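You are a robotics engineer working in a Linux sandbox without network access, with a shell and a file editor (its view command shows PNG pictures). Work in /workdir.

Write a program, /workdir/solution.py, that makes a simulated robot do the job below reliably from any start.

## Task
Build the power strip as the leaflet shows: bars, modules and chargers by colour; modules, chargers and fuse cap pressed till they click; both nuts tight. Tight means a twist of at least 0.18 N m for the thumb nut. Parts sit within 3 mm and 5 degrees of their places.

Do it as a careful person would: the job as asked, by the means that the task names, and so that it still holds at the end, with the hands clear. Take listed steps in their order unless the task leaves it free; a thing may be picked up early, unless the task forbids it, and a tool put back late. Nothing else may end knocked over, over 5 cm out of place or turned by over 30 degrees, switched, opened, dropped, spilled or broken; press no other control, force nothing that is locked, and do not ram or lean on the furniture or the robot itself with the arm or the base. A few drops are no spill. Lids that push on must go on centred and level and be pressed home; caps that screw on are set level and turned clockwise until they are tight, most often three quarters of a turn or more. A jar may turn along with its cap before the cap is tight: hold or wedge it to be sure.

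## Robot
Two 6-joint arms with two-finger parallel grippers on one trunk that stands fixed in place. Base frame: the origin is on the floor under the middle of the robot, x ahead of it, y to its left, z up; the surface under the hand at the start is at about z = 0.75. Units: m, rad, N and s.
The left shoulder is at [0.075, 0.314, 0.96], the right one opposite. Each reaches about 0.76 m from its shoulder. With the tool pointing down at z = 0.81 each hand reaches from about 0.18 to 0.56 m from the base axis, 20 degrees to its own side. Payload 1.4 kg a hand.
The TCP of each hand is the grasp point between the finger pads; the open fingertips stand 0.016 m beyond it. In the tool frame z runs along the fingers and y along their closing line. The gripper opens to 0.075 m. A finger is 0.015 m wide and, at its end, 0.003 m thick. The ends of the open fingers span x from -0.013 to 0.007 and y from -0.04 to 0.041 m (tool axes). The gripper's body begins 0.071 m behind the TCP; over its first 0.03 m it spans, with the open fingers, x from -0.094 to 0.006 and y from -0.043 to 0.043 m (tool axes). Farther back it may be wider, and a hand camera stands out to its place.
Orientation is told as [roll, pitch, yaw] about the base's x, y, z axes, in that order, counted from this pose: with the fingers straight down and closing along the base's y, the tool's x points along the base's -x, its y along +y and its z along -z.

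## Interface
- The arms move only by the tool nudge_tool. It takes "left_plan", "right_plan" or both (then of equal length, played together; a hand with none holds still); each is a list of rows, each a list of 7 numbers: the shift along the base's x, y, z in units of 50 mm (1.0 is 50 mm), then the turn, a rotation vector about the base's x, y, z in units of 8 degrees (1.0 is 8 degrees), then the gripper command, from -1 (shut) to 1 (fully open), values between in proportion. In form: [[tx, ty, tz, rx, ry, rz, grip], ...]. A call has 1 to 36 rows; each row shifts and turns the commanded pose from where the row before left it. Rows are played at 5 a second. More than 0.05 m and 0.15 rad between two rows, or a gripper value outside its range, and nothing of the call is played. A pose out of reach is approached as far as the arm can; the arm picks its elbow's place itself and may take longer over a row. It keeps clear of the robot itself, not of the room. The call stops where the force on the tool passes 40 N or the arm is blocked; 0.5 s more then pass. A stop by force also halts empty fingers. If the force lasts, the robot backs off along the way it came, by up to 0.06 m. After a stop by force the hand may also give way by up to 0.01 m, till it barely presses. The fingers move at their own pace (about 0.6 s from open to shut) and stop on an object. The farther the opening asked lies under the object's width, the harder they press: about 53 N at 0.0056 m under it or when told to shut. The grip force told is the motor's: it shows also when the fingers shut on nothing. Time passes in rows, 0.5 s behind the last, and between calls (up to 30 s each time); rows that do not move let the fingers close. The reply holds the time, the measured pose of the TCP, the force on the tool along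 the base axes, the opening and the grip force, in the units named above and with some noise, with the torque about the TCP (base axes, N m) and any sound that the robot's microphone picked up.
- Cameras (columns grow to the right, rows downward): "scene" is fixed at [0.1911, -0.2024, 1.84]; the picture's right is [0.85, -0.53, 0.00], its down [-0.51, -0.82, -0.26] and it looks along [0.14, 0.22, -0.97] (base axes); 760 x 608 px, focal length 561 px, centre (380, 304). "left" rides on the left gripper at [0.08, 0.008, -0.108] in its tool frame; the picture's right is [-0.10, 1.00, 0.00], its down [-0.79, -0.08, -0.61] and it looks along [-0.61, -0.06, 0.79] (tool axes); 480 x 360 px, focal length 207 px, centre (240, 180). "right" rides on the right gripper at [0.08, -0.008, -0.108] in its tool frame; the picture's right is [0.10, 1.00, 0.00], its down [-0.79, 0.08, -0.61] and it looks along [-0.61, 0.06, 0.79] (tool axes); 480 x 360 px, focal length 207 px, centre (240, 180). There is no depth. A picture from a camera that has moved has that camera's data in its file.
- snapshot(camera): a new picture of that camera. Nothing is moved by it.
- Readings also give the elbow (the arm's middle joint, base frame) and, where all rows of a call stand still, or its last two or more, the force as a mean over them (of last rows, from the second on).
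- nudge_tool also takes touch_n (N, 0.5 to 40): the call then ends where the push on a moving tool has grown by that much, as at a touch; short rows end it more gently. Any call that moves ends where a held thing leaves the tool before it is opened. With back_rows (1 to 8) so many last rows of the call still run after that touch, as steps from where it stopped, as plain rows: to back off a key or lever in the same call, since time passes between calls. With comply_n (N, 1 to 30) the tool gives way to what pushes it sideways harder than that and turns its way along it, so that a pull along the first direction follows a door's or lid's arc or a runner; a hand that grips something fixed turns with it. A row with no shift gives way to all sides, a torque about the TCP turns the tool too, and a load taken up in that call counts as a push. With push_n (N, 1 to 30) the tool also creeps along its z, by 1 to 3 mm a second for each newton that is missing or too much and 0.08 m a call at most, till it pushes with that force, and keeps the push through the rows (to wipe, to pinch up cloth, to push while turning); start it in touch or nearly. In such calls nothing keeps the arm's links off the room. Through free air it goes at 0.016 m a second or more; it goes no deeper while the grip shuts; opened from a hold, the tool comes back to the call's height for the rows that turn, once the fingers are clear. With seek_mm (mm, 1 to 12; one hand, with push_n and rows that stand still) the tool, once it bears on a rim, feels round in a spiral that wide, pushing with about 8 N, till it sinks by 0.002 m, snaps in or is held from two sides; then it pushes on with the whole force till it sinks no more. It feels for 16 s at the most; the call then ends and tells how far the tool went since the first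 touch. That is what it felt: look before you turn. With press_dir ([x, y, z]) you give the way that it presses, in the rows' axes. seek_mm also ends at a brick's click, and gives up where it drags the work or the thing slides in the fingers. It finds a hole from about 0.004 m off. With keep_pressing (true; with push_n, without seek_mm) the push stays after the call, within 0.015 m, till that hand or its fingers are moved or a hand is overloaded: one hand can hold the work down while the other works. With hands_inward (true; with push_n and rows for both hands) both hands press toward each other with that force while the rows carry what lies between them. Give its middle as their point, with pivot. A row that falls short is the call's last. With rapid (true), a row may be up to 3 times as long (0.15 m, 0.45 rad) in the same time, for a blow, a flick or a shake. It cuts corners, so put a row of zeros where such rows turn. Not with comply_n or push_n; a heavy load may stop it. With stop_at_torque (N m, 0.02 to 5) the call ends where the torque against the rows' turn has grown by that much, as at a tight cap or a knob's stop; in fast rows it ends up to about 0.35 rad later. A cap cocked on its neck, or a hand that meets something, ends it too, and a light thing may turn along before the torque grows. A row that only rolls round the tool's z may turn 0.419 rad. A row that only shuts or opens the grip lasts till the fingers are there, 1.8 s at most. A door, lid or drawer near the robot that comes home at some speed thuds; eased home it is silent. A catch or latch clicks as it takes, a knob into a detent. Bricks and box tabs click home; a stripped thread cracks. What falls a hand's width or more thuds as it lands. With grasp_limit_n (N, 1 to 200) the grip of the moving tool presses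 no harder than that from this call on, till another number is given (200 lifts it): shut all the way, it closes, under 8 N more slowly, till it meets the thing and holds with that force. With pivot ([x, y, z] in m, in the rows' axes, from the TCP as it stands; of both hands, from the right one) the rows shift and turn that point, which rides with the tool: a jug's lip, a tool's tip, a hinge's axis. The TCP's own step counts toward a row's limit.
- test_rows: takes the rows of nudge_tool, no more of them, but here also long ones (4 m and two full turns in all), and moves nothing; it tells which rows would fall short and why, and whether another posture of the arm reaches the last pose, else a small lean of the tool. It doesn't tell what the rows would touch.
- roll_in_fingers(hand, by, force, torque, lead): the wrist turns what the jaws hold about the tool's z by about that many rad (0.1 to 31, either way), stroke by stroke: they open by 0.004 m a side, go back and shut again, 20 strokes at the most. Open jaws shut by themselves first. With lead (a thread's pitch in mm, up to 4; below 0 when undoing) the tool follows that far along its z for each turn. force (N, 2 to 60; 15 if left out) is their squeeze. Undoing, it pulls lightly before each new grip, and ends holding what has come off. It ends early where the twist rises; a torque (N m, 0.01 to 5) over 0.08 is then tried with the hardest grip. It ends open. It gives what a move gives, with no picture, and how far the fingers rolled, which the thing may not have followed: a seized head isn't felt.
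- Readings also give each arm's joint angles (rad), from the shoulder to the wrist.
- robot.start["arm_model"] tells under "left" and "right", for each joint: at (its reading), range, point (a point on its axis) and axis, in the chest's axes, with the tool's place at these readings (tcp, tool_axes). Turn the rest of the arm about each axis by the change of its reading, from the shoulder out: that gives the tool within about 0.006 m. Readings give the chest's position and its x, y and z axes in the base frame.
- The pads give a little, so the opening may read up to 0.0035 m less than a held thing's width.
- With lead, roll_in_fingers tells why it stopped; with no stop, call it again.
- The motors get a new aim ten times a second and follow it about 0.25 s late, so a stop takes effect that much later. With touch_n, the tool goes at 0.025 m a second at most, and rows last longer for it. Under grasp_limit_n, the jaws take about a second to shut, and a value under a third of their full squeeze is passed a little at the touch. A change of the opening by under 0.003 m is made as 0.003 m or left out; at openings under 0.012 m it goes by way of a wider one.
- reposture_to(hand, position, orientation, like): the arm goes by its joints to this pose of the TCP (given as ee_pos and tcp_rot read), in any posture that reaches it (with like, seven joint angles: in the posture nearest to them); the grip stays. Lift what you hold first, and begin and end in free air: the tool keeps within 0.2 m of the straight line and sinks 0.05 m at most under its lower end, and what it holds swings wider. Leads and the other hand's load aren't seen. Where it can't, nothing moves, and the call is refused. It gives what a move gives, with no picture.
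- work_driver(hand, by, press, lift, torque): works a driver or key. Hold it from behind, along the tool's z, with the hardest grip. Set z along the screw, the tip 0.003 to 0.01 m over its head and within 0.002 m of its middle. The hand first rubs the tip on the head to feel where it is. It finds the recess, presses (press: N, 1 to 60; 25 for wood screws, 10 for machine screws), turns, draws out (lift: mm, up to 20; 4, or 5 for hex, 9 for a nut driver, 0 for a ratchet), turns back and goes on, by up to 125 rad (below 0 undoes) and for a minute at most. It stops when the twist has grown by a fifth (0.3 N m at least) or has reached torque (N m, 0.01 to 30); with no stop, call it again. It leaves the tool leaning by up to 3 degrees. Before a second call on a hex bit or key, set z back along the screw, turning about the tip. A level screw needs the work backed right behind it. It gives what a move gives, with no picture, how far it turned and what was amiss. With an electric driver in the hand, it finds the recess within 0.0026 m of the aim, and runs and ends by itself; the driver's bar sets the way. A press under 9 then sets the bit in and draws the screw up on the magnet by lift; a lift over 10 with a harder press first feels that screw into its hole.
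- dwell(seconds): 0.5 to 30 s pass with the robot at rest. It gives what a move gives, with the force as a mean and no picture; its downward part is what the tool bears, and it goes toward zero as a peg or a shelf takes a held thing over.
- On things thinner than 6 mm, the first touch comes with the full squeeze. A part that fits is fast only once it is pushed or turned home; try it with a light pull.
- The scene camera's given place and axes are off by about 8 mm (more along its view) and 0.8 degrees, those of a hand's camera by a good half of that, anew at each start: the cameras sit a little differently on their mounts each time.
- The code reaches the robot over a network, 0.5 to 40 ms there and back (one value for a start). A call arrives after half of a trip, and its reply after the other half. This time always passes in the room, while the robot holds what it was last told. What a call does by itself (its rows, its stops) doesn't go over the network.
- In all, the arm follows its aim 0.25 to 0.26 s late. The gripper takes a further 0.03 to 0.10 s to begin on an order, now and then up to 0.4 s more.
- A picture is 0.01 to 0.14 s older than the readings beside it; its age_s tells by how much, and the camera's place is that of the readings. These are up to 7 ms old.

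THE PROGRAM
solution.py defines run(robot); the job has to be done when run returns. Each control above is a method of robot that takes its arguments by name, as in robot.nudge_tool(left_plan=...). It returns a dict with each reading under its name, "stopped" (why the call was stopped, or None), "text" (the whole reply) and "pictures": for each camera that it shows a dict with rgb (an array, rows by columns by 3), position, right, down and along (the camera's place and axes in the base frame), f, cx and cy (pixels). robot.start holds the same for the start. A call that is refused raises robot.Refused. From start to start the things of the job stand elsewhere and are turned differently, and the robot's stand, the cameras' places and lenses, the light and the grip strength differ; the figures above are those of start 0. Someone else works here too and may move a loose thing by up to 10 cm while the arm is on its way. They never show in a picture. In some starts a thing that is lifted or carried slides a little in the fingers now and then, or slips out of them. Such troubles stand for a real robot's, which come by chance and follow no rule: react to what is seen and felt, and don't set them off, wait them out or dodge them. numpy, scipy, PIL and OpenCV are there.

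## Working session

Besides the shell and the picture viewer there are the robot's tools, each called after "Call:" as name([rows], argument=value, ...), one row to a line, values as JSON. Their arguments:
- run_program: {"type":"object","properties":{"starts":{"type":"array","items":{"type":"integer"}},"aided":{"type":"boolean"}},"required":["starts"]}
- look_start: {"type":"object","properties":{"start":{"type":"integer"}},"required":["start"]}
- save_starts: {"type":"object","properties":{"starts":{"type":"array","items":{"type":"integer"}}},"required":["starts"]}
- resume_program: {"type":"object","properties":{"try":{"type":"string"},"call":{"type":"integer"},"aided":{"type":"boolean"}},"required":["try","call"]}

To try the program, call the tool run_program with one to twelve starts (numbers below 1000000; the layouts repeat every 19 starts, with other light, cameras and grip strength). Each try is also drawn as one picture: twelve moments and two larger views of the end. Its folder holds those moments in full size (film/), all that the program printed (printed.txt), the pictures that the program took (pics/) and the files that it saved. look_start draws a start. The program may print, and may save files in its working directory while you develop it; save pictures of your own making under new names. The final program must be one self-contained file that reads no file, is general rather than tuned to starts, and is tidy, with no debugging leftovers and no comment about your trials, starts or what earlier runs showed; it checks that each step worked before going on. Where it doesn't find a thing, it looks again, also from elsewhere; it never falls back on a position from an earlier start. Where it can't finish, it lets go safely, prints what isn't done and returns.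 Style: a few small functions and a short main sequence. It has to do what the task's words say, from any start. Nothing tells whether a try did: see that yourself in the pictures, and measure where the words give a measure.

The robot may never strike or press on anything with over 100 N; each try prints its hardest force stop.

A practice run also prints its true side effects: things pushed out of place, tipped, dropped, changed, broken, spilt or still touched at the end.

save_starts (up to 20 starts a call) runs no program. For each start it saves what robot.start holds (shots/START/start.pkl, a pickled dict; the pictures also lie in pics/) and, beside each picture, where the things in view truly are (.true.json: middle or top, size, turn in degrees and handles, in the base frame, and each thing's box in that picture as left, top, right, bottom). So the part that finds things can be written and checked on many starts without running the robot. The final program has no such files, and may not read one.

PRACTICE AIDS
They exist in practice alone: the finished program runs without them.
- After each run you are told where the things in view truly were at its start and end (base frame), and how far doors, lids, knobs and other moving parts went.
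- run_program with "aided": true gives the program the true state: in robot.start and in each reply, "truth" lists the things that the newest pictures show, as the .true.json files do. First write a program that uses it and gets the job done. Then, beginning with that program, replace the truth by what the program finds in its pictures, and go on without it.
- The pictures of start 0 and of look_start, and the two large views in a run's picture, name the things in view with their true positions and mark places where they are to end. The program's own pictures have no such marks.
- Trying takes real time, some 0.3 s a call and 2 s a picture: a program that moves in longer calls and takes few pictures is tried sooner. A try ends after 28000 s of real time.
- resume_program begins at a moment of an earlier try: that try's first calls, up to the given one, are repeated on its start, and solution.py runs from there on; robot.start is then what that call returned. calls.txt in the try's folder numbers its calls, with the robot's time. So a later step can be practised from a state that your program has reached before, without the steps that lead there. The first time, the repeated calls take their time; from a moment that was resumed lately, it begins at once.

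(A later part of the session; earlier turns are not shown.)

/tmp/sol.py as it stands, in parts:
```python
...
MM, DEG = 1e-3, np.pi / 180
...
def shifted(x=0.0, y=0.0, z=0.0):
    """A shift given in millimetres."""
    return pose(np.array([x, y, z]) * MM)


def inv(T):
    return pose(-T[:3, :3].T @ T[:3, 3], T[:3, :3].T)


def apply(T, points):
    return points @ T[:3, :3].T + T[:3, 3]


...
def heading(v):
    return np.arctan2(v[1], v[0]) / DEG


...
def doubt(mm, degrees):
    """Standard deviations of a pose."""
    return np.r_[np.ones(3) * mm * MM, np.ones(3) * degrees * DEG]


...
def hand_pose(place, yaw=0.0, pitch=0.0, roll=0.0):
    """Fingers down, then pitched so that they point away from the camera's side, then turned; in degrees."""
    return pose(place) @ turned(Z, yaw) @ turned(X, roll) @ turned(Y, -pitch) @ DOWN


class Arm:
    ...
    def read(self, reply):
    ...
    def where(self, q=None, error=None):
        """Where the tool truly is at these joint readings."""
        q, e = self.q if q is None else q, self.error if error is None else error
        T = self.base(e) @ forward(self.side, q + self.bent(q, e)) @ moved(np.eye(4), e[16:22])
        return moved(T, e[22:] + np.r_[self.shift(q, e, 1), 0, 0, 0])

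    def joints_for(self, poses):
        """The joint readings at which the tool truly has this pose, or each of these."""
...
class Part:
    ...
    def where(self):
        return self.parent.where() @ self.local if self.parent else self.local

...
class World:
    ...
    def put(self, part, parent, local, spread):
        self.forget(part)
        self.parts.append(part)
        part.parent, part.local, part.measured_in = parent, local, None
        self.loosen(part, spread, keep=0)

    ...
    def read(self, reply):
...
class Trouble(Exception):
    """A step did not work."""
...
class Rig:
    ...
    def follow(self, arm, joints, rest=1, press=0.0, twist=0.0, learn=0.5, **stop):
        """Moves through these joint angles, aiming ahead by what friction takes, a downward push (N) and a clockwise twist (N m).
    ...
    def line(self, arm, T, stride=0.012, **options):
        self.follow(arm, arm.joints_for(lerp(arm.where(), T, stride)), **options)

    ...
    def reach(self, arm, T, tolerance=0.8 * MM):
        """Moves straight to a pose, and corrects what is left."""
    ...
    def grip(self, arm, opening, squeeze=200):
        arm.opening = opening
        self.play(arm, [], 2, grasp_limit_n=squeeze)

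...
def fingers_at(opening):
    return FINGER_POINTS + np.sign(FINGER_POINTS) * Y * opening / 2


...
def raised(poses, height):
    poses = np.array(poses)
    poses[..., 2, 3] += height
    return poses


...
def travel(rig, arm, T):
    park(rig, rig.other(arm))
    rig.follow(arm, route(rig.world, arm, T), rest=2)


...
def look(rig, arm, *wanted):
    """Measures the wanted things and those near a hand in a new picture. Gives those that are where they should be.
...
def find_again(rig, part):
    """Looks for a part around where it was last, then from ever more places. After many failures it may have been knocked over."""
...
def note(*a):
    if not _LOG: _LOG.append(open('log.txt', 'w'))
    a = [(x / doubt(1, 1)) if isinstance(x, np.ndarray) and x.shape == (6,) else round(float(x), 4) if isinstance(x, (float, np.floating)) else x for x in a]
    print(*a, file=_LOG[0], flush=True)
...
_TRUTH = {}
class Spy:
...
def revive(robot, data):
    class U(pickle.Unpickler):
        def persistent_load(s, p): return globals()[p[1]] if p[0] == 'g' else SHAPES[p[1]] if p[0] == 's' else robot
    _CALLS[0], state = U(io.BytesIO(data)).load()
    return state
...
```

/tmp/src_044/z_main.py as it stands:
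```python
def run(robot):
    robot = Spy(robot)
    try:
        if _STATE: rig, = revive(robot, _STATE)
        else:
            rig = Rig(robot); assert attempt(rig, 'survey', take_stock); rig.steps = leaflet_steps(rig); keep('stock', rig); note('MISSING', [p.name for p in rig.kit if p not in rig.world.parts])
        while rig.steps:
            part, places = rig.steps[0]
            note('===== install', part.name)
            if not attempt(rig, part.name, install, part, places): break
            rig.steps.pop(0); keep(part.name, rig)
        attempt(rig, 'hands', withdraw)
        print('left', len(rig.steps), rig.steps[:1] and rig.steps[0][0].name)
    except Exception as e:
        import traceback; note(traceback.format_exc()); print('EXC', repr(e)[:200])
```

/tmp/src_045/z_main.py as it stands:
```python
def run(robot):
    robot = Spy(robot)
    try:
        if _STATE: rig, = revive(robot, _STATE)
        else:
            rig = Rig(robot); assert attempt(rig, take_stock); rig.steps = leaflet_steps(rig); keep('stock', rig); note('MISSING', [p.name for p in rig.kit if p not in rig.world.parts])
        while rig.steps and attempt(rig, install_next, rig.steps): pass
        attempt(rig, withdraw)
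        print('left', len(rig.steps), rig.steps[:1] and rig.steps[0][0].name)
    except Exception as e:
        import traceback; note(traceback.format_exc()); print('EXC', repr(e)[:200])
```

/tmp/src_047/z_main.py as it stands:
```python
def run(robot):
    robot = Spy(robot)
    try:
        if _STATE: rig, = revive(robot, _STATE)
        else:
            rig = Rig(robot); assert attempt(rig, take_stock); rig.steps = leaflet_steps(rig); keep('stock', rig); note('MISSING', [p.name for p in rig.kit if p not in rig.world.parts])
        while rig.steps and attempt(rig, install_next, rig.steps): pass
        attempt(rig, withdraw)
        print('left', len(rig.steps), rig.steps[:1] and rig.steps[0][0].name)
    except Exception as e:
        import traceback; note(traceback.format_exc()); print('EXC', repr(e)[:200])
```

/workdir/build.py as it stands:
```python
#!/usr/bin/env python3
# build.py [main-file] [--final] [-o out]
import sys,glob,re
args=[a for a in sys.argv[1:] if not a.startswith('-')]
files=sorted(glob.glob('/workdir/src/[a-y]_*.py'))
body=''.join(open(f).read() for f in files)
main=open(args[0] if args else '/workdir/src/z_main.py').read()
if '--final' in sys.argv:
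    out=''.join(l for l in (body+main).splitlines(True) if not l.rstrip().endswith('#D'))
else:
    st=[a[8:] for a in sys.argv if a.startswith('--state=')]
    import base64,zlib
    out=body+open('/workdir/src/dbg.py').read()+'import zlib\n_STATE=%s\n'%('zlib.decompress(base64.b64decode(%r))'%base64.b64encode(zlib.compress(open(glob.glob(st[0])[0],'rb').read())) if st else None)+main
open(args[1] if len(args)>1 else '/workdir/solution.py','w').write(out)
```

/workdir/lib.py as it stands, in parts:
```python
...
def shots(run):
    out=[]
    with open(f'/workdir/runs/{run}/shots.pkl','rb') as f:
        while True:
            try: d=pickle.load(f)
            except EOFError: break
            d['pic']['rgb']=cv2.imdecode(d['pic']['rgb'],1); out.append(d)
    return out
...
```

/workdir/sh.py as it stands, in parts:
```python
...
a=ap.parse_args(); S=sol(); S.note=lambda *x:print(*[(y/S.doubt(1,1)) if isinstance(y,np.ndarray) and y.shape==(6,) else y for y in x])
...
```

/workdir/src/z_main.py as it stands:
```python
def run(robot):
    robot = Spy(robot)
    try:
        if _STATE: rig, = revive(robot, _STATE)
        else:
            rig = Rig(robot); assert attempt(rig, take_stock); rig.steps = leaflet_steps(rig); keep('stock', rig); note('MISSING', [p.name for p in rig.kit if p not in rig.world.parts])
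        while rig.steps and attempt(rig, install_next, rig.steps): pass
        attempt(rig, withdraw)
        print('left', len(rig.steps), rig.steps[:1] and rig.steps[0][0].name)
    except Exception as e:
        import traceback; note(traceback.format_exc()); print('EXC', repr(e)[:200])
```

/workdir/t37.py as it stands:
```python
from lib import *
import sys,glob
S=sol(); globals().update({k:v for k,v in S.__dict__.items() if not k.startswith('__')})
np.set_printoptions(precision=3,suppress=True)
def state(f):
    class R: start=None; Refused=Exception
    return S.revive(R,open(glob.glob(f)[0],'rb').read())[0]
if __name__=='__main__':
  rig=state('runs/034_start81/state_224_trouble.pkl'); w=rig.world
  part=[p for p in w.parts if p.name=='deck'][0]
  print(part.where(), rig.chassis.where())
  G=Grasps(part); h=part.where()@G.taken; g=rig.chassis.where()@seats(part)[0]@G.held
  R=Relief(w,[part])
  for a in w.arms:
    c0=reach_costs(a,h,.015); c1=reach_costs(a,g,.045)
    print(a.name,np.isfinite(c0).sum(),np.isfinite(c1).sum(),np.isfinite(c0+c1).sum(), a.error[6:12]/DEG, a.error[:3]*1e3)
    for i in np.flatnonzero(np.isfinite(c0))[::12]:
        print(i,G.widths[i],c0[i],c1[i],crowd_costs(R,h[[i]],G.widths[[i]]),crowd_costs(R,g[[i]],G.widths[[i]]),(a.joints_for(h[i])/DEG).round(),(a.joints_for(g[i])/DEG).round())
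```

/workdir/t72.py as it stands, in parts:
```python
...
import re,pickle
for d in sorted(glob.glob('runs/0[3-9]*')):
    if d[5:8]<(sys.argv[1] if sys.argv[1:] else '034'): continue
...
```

```bash
cd /workdir && export OMP_NUM_THREADS=1 && python3 - <<'EOF'
s=open('t72.py').read()
s=s.replace("    sh=[]\n","    sh=[]\n    if not glob.glob(d+'/shots.pkl'):\n        for k,name,nxt in ev: print(d[5:],'L%d'%(int(d.split('start')[1])%19),name[:5],' '.join(nxt))\n        continue\n").replace("runs/0[3-9]*","runs/0*")
open('t72.py','w').write(s)
EOF
timeout 550 python3 t72.py 010
```

```text
018_start41 L3 green x 606 z 771.1 outer up 3.4 pitch -14 along -36 17.0 17.0 17.0 way
018_start45 L7 green x 508 z 768.0 outer up 0.8 pitch -0 along -41 16.9 0.0! TRO
020_start41 L3 green 17.0 17.0 17.0 way
020_start45 L7 green 16.9 16.9 16.9 way
032_start64 L7 green x 504 z 766.2 outer up 0.1 pitch -0 along -44 17.5 16.9 0.0! TRO
032_start64 L7 green x 499 z 766.4 outer up -0.0 pitch -0 along 46 17.5 0.0 TRO
032_start64 L7 green x 500 z 766.2 outer up -0.1 pitch 20 along -43 17.3 0.0! TRO
032_start64 L7 green x 499 z 766.6 outer up -0.1 pitch 21 along 41 17.3 16.6 0.0! TRO
034_start79 L3 green 17.5 17.5 17.5 way
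034_start83 L7 green 17.5 0.6! TRO
034_start83 L7 green 17.5 0.3! TRO
034_start83 L7 green 17.4 0.3! TRO
034_start83 L7 green 17.5 0.0! TRO
034_start83 L7 green 17.4 0.0! TRO
034_start83 L7 green 17.3 0.0! TRO
036_start102 L7 green 17.5 0.0! TRO
036_start102 L7 green 17.5 0.0! TRO
036_start102 L7 green 17.5 0.0! TRO
036_start102 L7 green 17.4 0.0! TRO
036_start102 L7 green 17.5 0.0! TRO
036_start102 L7 green 17.4 0.0! TRO
036_start98 L3 green 17.5 17.5 17.5 way
038_start117 L3 green x 605 z 763.2 outer up 2.1 pitch 6 along 45 17.6 17.6 17.6 way
038_start121 L7 green x 504 z 766.7 outer up -1.0 pitch -0 along -46 17.4 17.4 17.4 way
039_start136 L3 green x 604 z 765.7 outer up 2.2 pitch 0 along 45 17.4 17.4 0.0! TRO
039_start159 L7 green x 503 z 767.1 outer up -1.6 pitch -0 along -45 17.5 17.5 17.5 way
041_start152 L0 green x 446 z 775.0 outer up 6.2 pitch -6 along -43 0.0 TRO
041_start152 L0 green x 446 z 775.3 outer up 5.4 pitch -25 along -34 0.0 TRO
041_start178 L7 green x 501 z 765.9 outer up -2.8 pitch -0 along -45 17.5 17.5 17.5 way
042_start193 L3 green x 604 z 766.1 outer up 2.5 pitch -0 along 46 17.5 17.5 17.5 way
042_start197 L7 green x 505 z 767.5 outer up -0.9 pitch 0 along -45 17.6 17.6 17.6 way
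043_start167 L15 green x 561 z 769.7 outer up -2.2 pitch -12 along 46 17.5 17.5 17.5 way
044_start165 L13 green x 576 z 770.1 outer up -3.0 pitch -42 along 41 17.4 17.4 0.0! TRO
044_start165 L13 green x 441 z 766.5 outer up -1.0 pitch 0 along -45 17.4 17.4 17.4 way
044_start166 L14 brown x 533 z 767.6 outer up -9.7 pitch 4 along 47 0.0 TRO
044_start166 L14 brown x 531 z 768.9 outer up -7.2 pitch -17 along -40 17.3 0.0! TRO
047_start212 L3 green x 605 z 765.7 outer up 2.4 pitch 6 along 46 0.0 TRO
047_start212 L3 green x 604 z 766.4 outer up 1.6 pitch -24 along -39 17.3 17.3 0.0! TRO
047_start212 L3 green x 608 z 769.8 outer up 9.5 pitch 0 along 45 0.0 TRO
047_start212 L3 green x 616 z 770.8 outer up 11.6 pitch -12 along -41 0.0 TRO
047_start216 L7 green x 502 z 767.7 outer up -1.9 pitch -0 along -44 17.5 0.4! TRO
047_start216 L7 green x 498 z 767.7 outer up -1.9 pitch -0 along 45 17.5 0.0! TRO
047_start216 L7 green x 499 z 767.1 outer up -1.9 pitch 18 along -44 17.5 0.0! TRO
047_start216 L7 green x 498 z 767.9 outer up -1.7 pitch 17 along 42 17.5 0.8! TRO
047_start216 L7 green x 499 z 767.7 outer up -1.5 pitch -0 along -46 17.5 0.0! TRO
047_start216 L7 green x 497 z 767.3 outer up -1.5 pitch -0 along 46 17.5 0.0! TRO
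047_start216 L7 green x 498 z 768.8 outer up -1.5 pitch -18 along 45 17.5 0.0! TRO
```

```bash
cd /workdir && export OMP_NUM_THREADS=1 && ls runs/047_start216/state* | head -20 | tr '\n' ' '; cat > exp/m_flat.py <<'EOF'
def trial(rig, part, along=45, pitch=0, roll=0, squeeze=15, press=6, after=None, relax=False):
    arm = rig.arms[0]; T = part.where()
    yaw = heading(T[:3, 0] * np.sign(T[1, 0])) - 180
    ax = T[:3, 0] * np.sign(T[1, 0])
    hand = hand_pose([*(T[:3, 3] + ax * along * MM)[:2], 0.7505], yaw, pitch, roll) @ shifted(z=-16)
    hand = raised(hand, max(0.7507 - apply(hand, fingers_at(0.024))[:, 2].min(), 0))
    grasp = inv(T) @ hand
    arm.opening = 0.04
    travel(rig, arm, raised(hand, 0.025)); look(rig, arm, part)
    arm.opening = 0.026
    rig.reach(arm, raised(part.where() @ grasp, 0.008), 1.5 * MM); look(rig, arm, part)
    hand = part.where() @ grasp
    with suppress(Trouble): rig.reach(arm, raised(hand, 0.003), 2 * MM)
    rig.line(arm, hand, press=press, learn=0)
    arm.opening = 0.021
    rig.follow(arm, [arm.q], press=press, learn=0, rest=2)
    rig.grip(arm, 0, squeeze); W = [arm.width]; H = arm.where(); F = arm.force[2]
    if after: rig.grip(arm, 0, after); W.append(arm.width)
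    out = 'HELD'
    try:
        if relax:
            for p in (press / 2, 0): rig.follow(arm, [arm.q], press=p, learn=0)
            W.append(arm.width); H = arm.where()
        for h in (4, 10, 30):
            rig.line(arm, raised(H, h * MM), 0.006, learn=0); W.append(arm.width)
            if arm.width < 0.01: raise Trouble('x')
        rig.robot.snapshot(camera='left'); t = [t for t in _TRUTH['t'] if t['name'] == 'green bus bar']
        out += ' %s' % (t and (t[0]['foot_top_z'], t[0]['tilt']))
        for k in range(4):
            rig.follow(arm, arm.joints_for([raised(H, 0.015), raised(H, 0.03)] * 6), learn=0); W.append(arm.width)
            if arm.width < 0.01: raise Trouble('x')
        rig.line(arm, H, 0.005, press=1, learn=0)
    except Trouble: out = 'lost' + out[4:]
    print(dict(al=along, pi=pitch, ro=roll, sq=squeeze, pr=press, af=after, rx=relax), 'z%.1f F%.0f up%.1f' % (H[2, 3] * 1e3, F, np.arcsin(H[2, 1] * np.sign(H[0, 1])) / DEG), ' '.join('%.1f' % (w * 1e3) for w in W), out)
    rig.grip(arm, 0.04); rig.line(arm, raised(H, 0.05))
    rig.world.put(part, None, T, doubt((10, 10, 0.5), (0.5, 0.5, 4)))
    if part not in look(rig, arm, part): find_again(rig, part)
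def run(robot):
    robot = Spy(robot)
    rig, = revive(robot, _STATE)
    part = rig.steps[0][0]
    for k in CASES:
        try: trial(rig, part, **k)
        except Exception as e:
            import traceback; note(traceback.format_exc()); print(k, 'EXC', repr(e)[:200])
CASES = [{}, dict(along=0), dict(squeeze=8), dict(squeeze=30), dict(squeeze=200), dict(after=200), dict(press=2), dict(press=15), dict(relax=True),
         dict(roll=3), dict(roll=-3), dict(pitch=30), dict(pitch=-30), dict(along=0, squeeze=200), dict(along=0, squeeze=6)]
EOF
python3 build.py exp/m_flat.py '--state=runs/047_start216/state_113_brown*'
```

```text
runs/047_start216/state_113_brown_bar.pkl runs/047_start216/state_127_trouble.pkl runs/047_start216/state_149_trouble.pkl runs/047_start216/state_171_trouble.pkl runs/047_start216/state_195_trouble.pkl runs/047_start216/state_217_trouble.pkl runs/047_start216/state_233_trouble.pkl runs/047_start216/state_245_trouble.pkl runs/047_start216/state_268_trouble.pkl runs/047_start216/state_48_stock.pkl runs/047_start216/state_61_over_brown_bar.pkl 
```

Call:
resume_program(try="047_start216", call=113, aided=true)

```text
start 216: the program ran to its end; ended at 385 s after 200 calls; force stops 0; side effects: none; picture: runs/048_start216/film.png
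truly, at the start (base frame, m): strip chassis middle [0.329, 0.059, 0.784], turned 95.0 degrees; brown bus bar middle [0.446, 0.262, 0.761], turned -87.0 degrees; green bus bar middle [0.508, 0.271, 0.751], turned -84.0 degrees; blue bus bar middle [0.413, 0.26, 0.761], turned -87.0 degrees; module deck middle [0.468, -0.128, 0.766], turned -90.0 degrees; face plate middle [0.205, 0.063, 0.764], turned -84.0 degrees; end block middle [0.411, -0.397, 0.76], turned 22.0 degrees; end block middle [0.33, -0.439, 0.76], turned -177.0 degrees; cartridge fuse middle [0.348, 0.407, 0.769], turned -87.0 degrees; fuse module middle [0.279, 0.428, 0.766], turned -88.0 degrees; lamp module middle [0.287, 0.339, 0.765], turned -89.0 degrees; white socket module middle [0.184, 0.451, 0.764], turned -32.0 degrees; red socket module middle [0.35, 0.302, 0.764], turned 4.0 degrees; blue socket module middle [0.189, 0.339, 0.764], turned -72.0 degrees; usb module middle [0.416, 0.461, 0.764], turned -100.0 degrees; thumb nut middle [0.381, -0.219, 0.758], turned -110.0 degrees
truly, at the end (base frame, m): strip chassis middle [0.329, 0.059, 0.784], turned 95.0 degrees; brown bus bar middle [0.348, 0.059, 0.767], turned -85.0 degrees; green bus bar middle [0.515, 0.273, 0.751], turned -87.0 degrees; blue bus bar middle [0.413, 0.26, 0.761], turned -87.0 degrees; module deck middle [0.468, -0.128, 0.766], turned -90.0 degrees; face plate middle [0.205, 0.063, 0.764], turned -84.0 degrees; end block middle [0.411, -0.397, 0.76], turned 22.0 degrees; end block middle [0.33, -0.439, 0.76], turned -177.0 degrees; cartridge fuse middle [0.348, 0.407, 0.769], turned -87.0 degrees; fuse module middle [0.279, 0.428, 0.766], turned -88.0 degrees; lamp module middle [0.287, 0.339, 0.765],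 turned -89.0 degrees; white socket module middle [0.184, 0.451, 0.764], turned -32.0 degrees; red socket module middle [0.35, 0.302, 0.764], turned 4.0 degrees; blue socket module middle [0.189, 0.339, 0.764], turned -72.0 degrees; usb module middle [0.416, 0.461, 0.764], turned -100.0 degrees; thumb nut middle [0.381, -0.219, 0.758], turned -110.0 degrees
{} EXC TypeError('not all arguments converted during string formatting')
{'along': 0} EXC TypeError('not all arguments converted during string formatting')
{'al': 45, 'pi': 0, 'ro': 0, 'sq': 8, 'pr': 6, 'af': None, 'rx': False} z768.5 F5 up-0.7 17.5 17.5 lost
{'al': 45, 'pi': 0, 'ro': 0, 'sq': 30, 'pr': 6, 'af': None, 'rx': False} z767.4 F6 up-0.9 17.2 17.2 17.2 lost
{'squeeze': 200} EXC TypeError('not all arguments converted during string formatting')
{'after': 200} EXC TypeError('not all arguments converted during string formatting')
{'al': 45, 'pi': 0, 'ro': 0, 'sq': 15, 'pr': 2, 'af': None, 'rx': False} z767.5 F2 up-0.5 17.5 lost
{'al': 45, 'pi': 0, 'ro': 0, 'sq': 15, 'pr': 15, 'af': None, 'rx': False} z765.9 F16 up-1.2 17.9 17.5 14.8 lost
{'relax': True} EXC TypeError('not all arguments converted during string formatting')
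{'roll': 3} EXC TypeError('not all arguments converted during string formatting')
{'roll': -3} EXC TypeError('not all arguments converted during string formatting')
{'pitch': 30} EXC TypeError('not all arguments converted during string formatting')
{'pitch': -30} EXC Trouble('the arm was stopped')
{'along': 0, 'squeeze': 200} EXC TypeError('not all arguments converted during string formatting')
{'al': 0, 'pi': 0, 'ro': 0, 'sq': 6, 'pr': 6, 'af': None, 'rx': False} z765.8 F4 up-0.2 17.9 17.9 14.4 lost
```

```bash
cd /workdir && export OMP_NUM_THREADS=1 && sed -i "s/out += ' %s' % (t and (t\[0\]\['foot_top_z'\], t\[0\]\['tilt'\]))/out += str(t and (t[0]['foot_top_z'], t[0]['tilt']))/; s/print(dict(al=along, pi=pitch, ro=roll, sq=squeeze, pr=press, af=after, rx=relax), /print(/; s/        try: trial(rig, part, \*\*k)/        print(k, end=' ')\n        try: trial(rig, part, **k)/" exp/m_flat.py && echo 'CASES = CASES * 2' >> exp/m_flat.py && python3 build.py exp/m_flat.py '--state=runs/047_start216/state_113_brown*'
```

```text
(no output)
```

Call:
resume_program(try="047_start216", call=113, aided=true)

```text
start 216: the program ran to its end; ended at 898 s after 528 calls; force stops 0; side effects: none; picture: runs/049_start216/film.png
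truly, at the start (base frame, m): strip chassis middle [0.329, 0.059, 0.784], turned 95.0 degrees; brown bus bar middle [0.446, 0.262, 0.761], turned -87.0 degrees; green bus bar middle [0.508, 0.271, 0.751], turned -84.0 degrees; blue bus bar middle [0.413, 0.26, 0.761], turned -87.0 degrees; module deck middle [0.468, -0.128, 0.766], turned -90.0 degrees; face plate middle [0.205, 0.063, 0.764], turned -84.0 degrees; end block middle [0.411, -0.397, 0.76], turned 22.0 degrees; end block middle [0.33, -0.439, 0.76], turned -177.0 degrees; cartridge fuse middle [0.348, 0.407, 0.769], turned -87.0 degrees; fuse module middle [0.279, 0.428, 0.766], turned -88.0 degrees; lamp module middle [0.287, 0.339, 0.765], turned -89.0 degrees; white socket module middle [0.184, 0.451, 0.764], turned -32.0 degrees; red socket module middle [0.35, 0.302, 0.764], turned 4.0 degrees; blue socket module middle [0.189, 0.339, 0.764], turned -72.0 degrees; usb module middle [0.416, 0.461, 0.764], turned -100.0 degrees; thumb nut middle [0.381, -0.219, 0.758], turned -110.0 degrees
truly, at the end (base frame, m): strip chassis middle [0.329, 0.059, 0.784], turned 95.0 degrees; brown bus bar middle [0.348, 0.059, 0.767], turned -85.0 degrees; green bus bar middle [0.496, 0.268, 0.753], turned -87.0 degrees; blue bus bar middle [0.413, 0.26, 0.761], turned -87.0 degrees; module deck middle [0.468, -0.128, 0.766], turned -90.0 degrees; face plate middle [0.205, 0.063, 0.764], turned -84.0 degrees; end block middle [0.411, -0.397, 0.76], turned 22.0 degrees; end block middle [0.33, -0.439, 0.76], turned -177.0 degrees; cartridge fuse middle [0.348, 0.407, 0.769], turned -87.0 degrees; fuse module middle [0.279, 0.428, 0.766], turned -88.0 degrees; lamp module middle [0.287, 0.339, 0.765],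 turned -89.0 degrees; white socket module middle [0.184, 0.451, 0.764], turned -32.0 degrees; red socket module middle [0.35, 0.302, 0.764], turned 4.0 degrees; blue socket module middle [0.189, 0.339, 0.764], turned -72.0 degrees; usb module middle [0.416, 0.461, 0.764], turned -100.0 degrees; thumb nut middle [0.381, -0.219, 0.758], turned -110.0 degrees
{} z767.4 F6 up-0.8 17.5 17.5 17.5 17.5 17.5 17.5 17.5 17.5 HELD([0.776, 0.779], 91)
{'along': 0} z766.1 F6 up-1.6 17.5 17.5 17.5 17.5 17.5 17.5 17.5 17.5 HELD([0.778, 0.783], 95)
{'squeeze': 8} z767.1 F6 up-1.1 18.3 lost
{'squeeze': 30} z767.4 F6 up-0.4 17.2 17.2 17.2 17.2 17.2 17.2 17.2 17.2 HELD([0.776, 0.782], 96)
{'squeeze': 200} z767.0 F5 up-0.4 16.8 16.8 16.8 16.8 16.8 16.8 16.8 16.8 HELD([0.778, 0.784], 98)
{'after': 200} z767.0 F6 up-0.3 17.5 16.8 lost
{'press': 2} z767.7 F2 up-0.6 17.5 17.5 17.5 17.5 17.5 17.5 17.5 17.5 HELD([0.778, 0.783], 97)
{'press': 15} z766.1 F15 up-1.0 22.2 9.0 lost
{'relax': True} z768.0 F6 up-0.9 17.5 17.5 17.5 17.5 17.5 17.5 17.5 17.5 17.5 HELD([0.777, 0.783], 97)
{'roll': 3} z770.0 F6 up1.8 9.4 0.0 lost
{'roll': -3} z766.6 F6 up-3.6 17.5 17.5 17.5 17.5 17.5 17.5 17.5 17.5 HELD([0.777, 0.783], 99)
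{'pitch': 30} z768.7 F7 up-0.5 17.2 17.2 17.2 17.2 17.2 17.5 17.5 17.5 HELD([0.75, 0.799], 99)
{'pitch': -30} z766.1 F5 up-0.6 17.5 17.5 17.5 17.5 17.5 17.5 17.5 17.5 HELD([0.756, 0.793], 95)
{'along': 0, 'squeeze': 200} z766.6 F6 up-0.8 17.2 17.2 17.2 17.2 17.2 17.2 17.2 17.2 HELD([0.777, 0.784], 100)
{'along': 0, 'squeeze': 6} z766.3 F4 up-0.9 21.8 0.0 lost
{} z767.9 F7 up-0.3 17.5 17.5 17.5 17.5 17.5 17.5 17.5 17.5 HELD([0.777, 0.782], 98)
{'along': 0} z766.4 F6 up-0.6 17.5 17.5 lost
{'squeeze': 8} z766.9 F7 up-0.8 19.1 0.0 lost
{'squeeze': 30} z767.4 F5 up-0.6 17.2 17.2 17.2 17.2 17.2 17.2 17.2 17.2 HELD([0.778, 0.785], 99)
{'squeeze': 200} z767.3 F5 up-0.4 16.8 16.8 16.8 16.8 16.8 16.8 16.8 16.8 HELD([0.777, 0.783], 99)
{'after': 200} z767.4 F6 up-0.2 17.5 16.8 lost
{'press': 2} z768.1 F1 up-0.4 17.5 17.5 17.5 17.5 17.5 17.5 17.5 17.5 HELD([0.774, 0.784], 96)
{'press': 15} z765.9 F15 up-1.1 22.6 0.0 lost
{'relax': True} z767.8 F6 up-1.1 17.5 17.5 17.5 lost
{'roll': 3} z771.1 F6 up1.9 7.8 0.0 lost
{'roll': -3} z766.5 F6 up-4.0 17.5 17.5 17.5 17.5 17.5 17.5 17.5 17.5 HELD([0.777, 0.783], 97)
{'pitch': 30} z768.6 F5 up-1.0 17.5 17.5 17.5 17.5 17.5 17.5 17.5 17.5 HELD([0.75, 0.797], 92)
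{'pitch': -30} z766.3 F6 up-0.6 17.2 17.2 17.5 17.2 lost([0.75, 0.795], 98)
{'along': 0, 'squeeze': 200} z766.2 F5 up-0.7 17.2 16.8 16.8 16.8 16.8 16.8 16.8 16.8 HELD([0.776, 0.783], 100)
{'along': 0, 'squeeze': 6} z766.4 F5 up-0.9 21.8 1.2 lost
```

```bash
cd /workdir && export OMP_NUM_THREADS=1 && ./st 047_start212 'install green bar' 40 '^xx' 150 | grep -E "shot|^#1(1[0-3])"; ./st 047_start216 'install green bar' 40 '^xx' 150 | grep shot; ls runs/047_start212/state* | head -20 | tr '\n' ' '
```

```text
#101 shot 50 left
#104 shot 51 left
#110 shot 52 left
#111 185.6 l 2 {G: 15} at [600.3 259.8 766.3] lag [-14.6 6.2 -29.5] F [0.2 0. 6.1] w 0.0
#112 186.5 l 2 at [601. 258.7 768.8] lag [-1.8 2.6 -3.1] F [2. 0.5 0.4] w 0.0
#113 187.7 l 2 {G: 200} at [600.8 259. 768. ] lag [-1.8 2.1 -2.3] F [-1.3 -0.1 -0.1] w 5.9
#116 shot 53 left
#116 shot 60 left
#119 shot 61 left
#124 shot 62 left
#131 shot 63 left
#133 shot 64 left
#135 shot 65 left
#137 shot 66 left
runs/047_start212/state_111_trouble.pkl runs/047_start212/state_127_over_blue_bar.pkl runs/047_start212/state_158_blue_bar.pkl runs/047_start212/state_173_trouble.pkl runs/047_start212/state_196_trouble.pkl runs/047_start212/state_227_trouble.pkl runs/047_start212/state_229_trouble.pkl runs/047_start212/state_255_trouble.pkl runs/047_start212/state_265_trouble.pkl runs/047_start212/state_275_trouble.pkl runs/047_start212/state_300_trouble.pkl runs/047_start212/state_48_stock.pkl runs/047_start212/state_60_over_brown_bar.pkl runs/047_start212/state_97_brown_bar.pkl 
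```

```bash
cd /workdir && export OMP_NUM_THREADS=1 && python3 sh.py 047_start212 51 52 -s 6 -c 180,110,300,200 -n && cp v/a.png v/b.png && python3 sh.py 047_start216 61 62 -s 6 -c 180,110,300,200 -n && python3 -c "
import cv2,numpy as np
cv2.imwrite('v/a.png',np.vstack([cv2.imread('v/b.png'),cv2.imread('v/a.png')]))"
```

```text
(no output)
```

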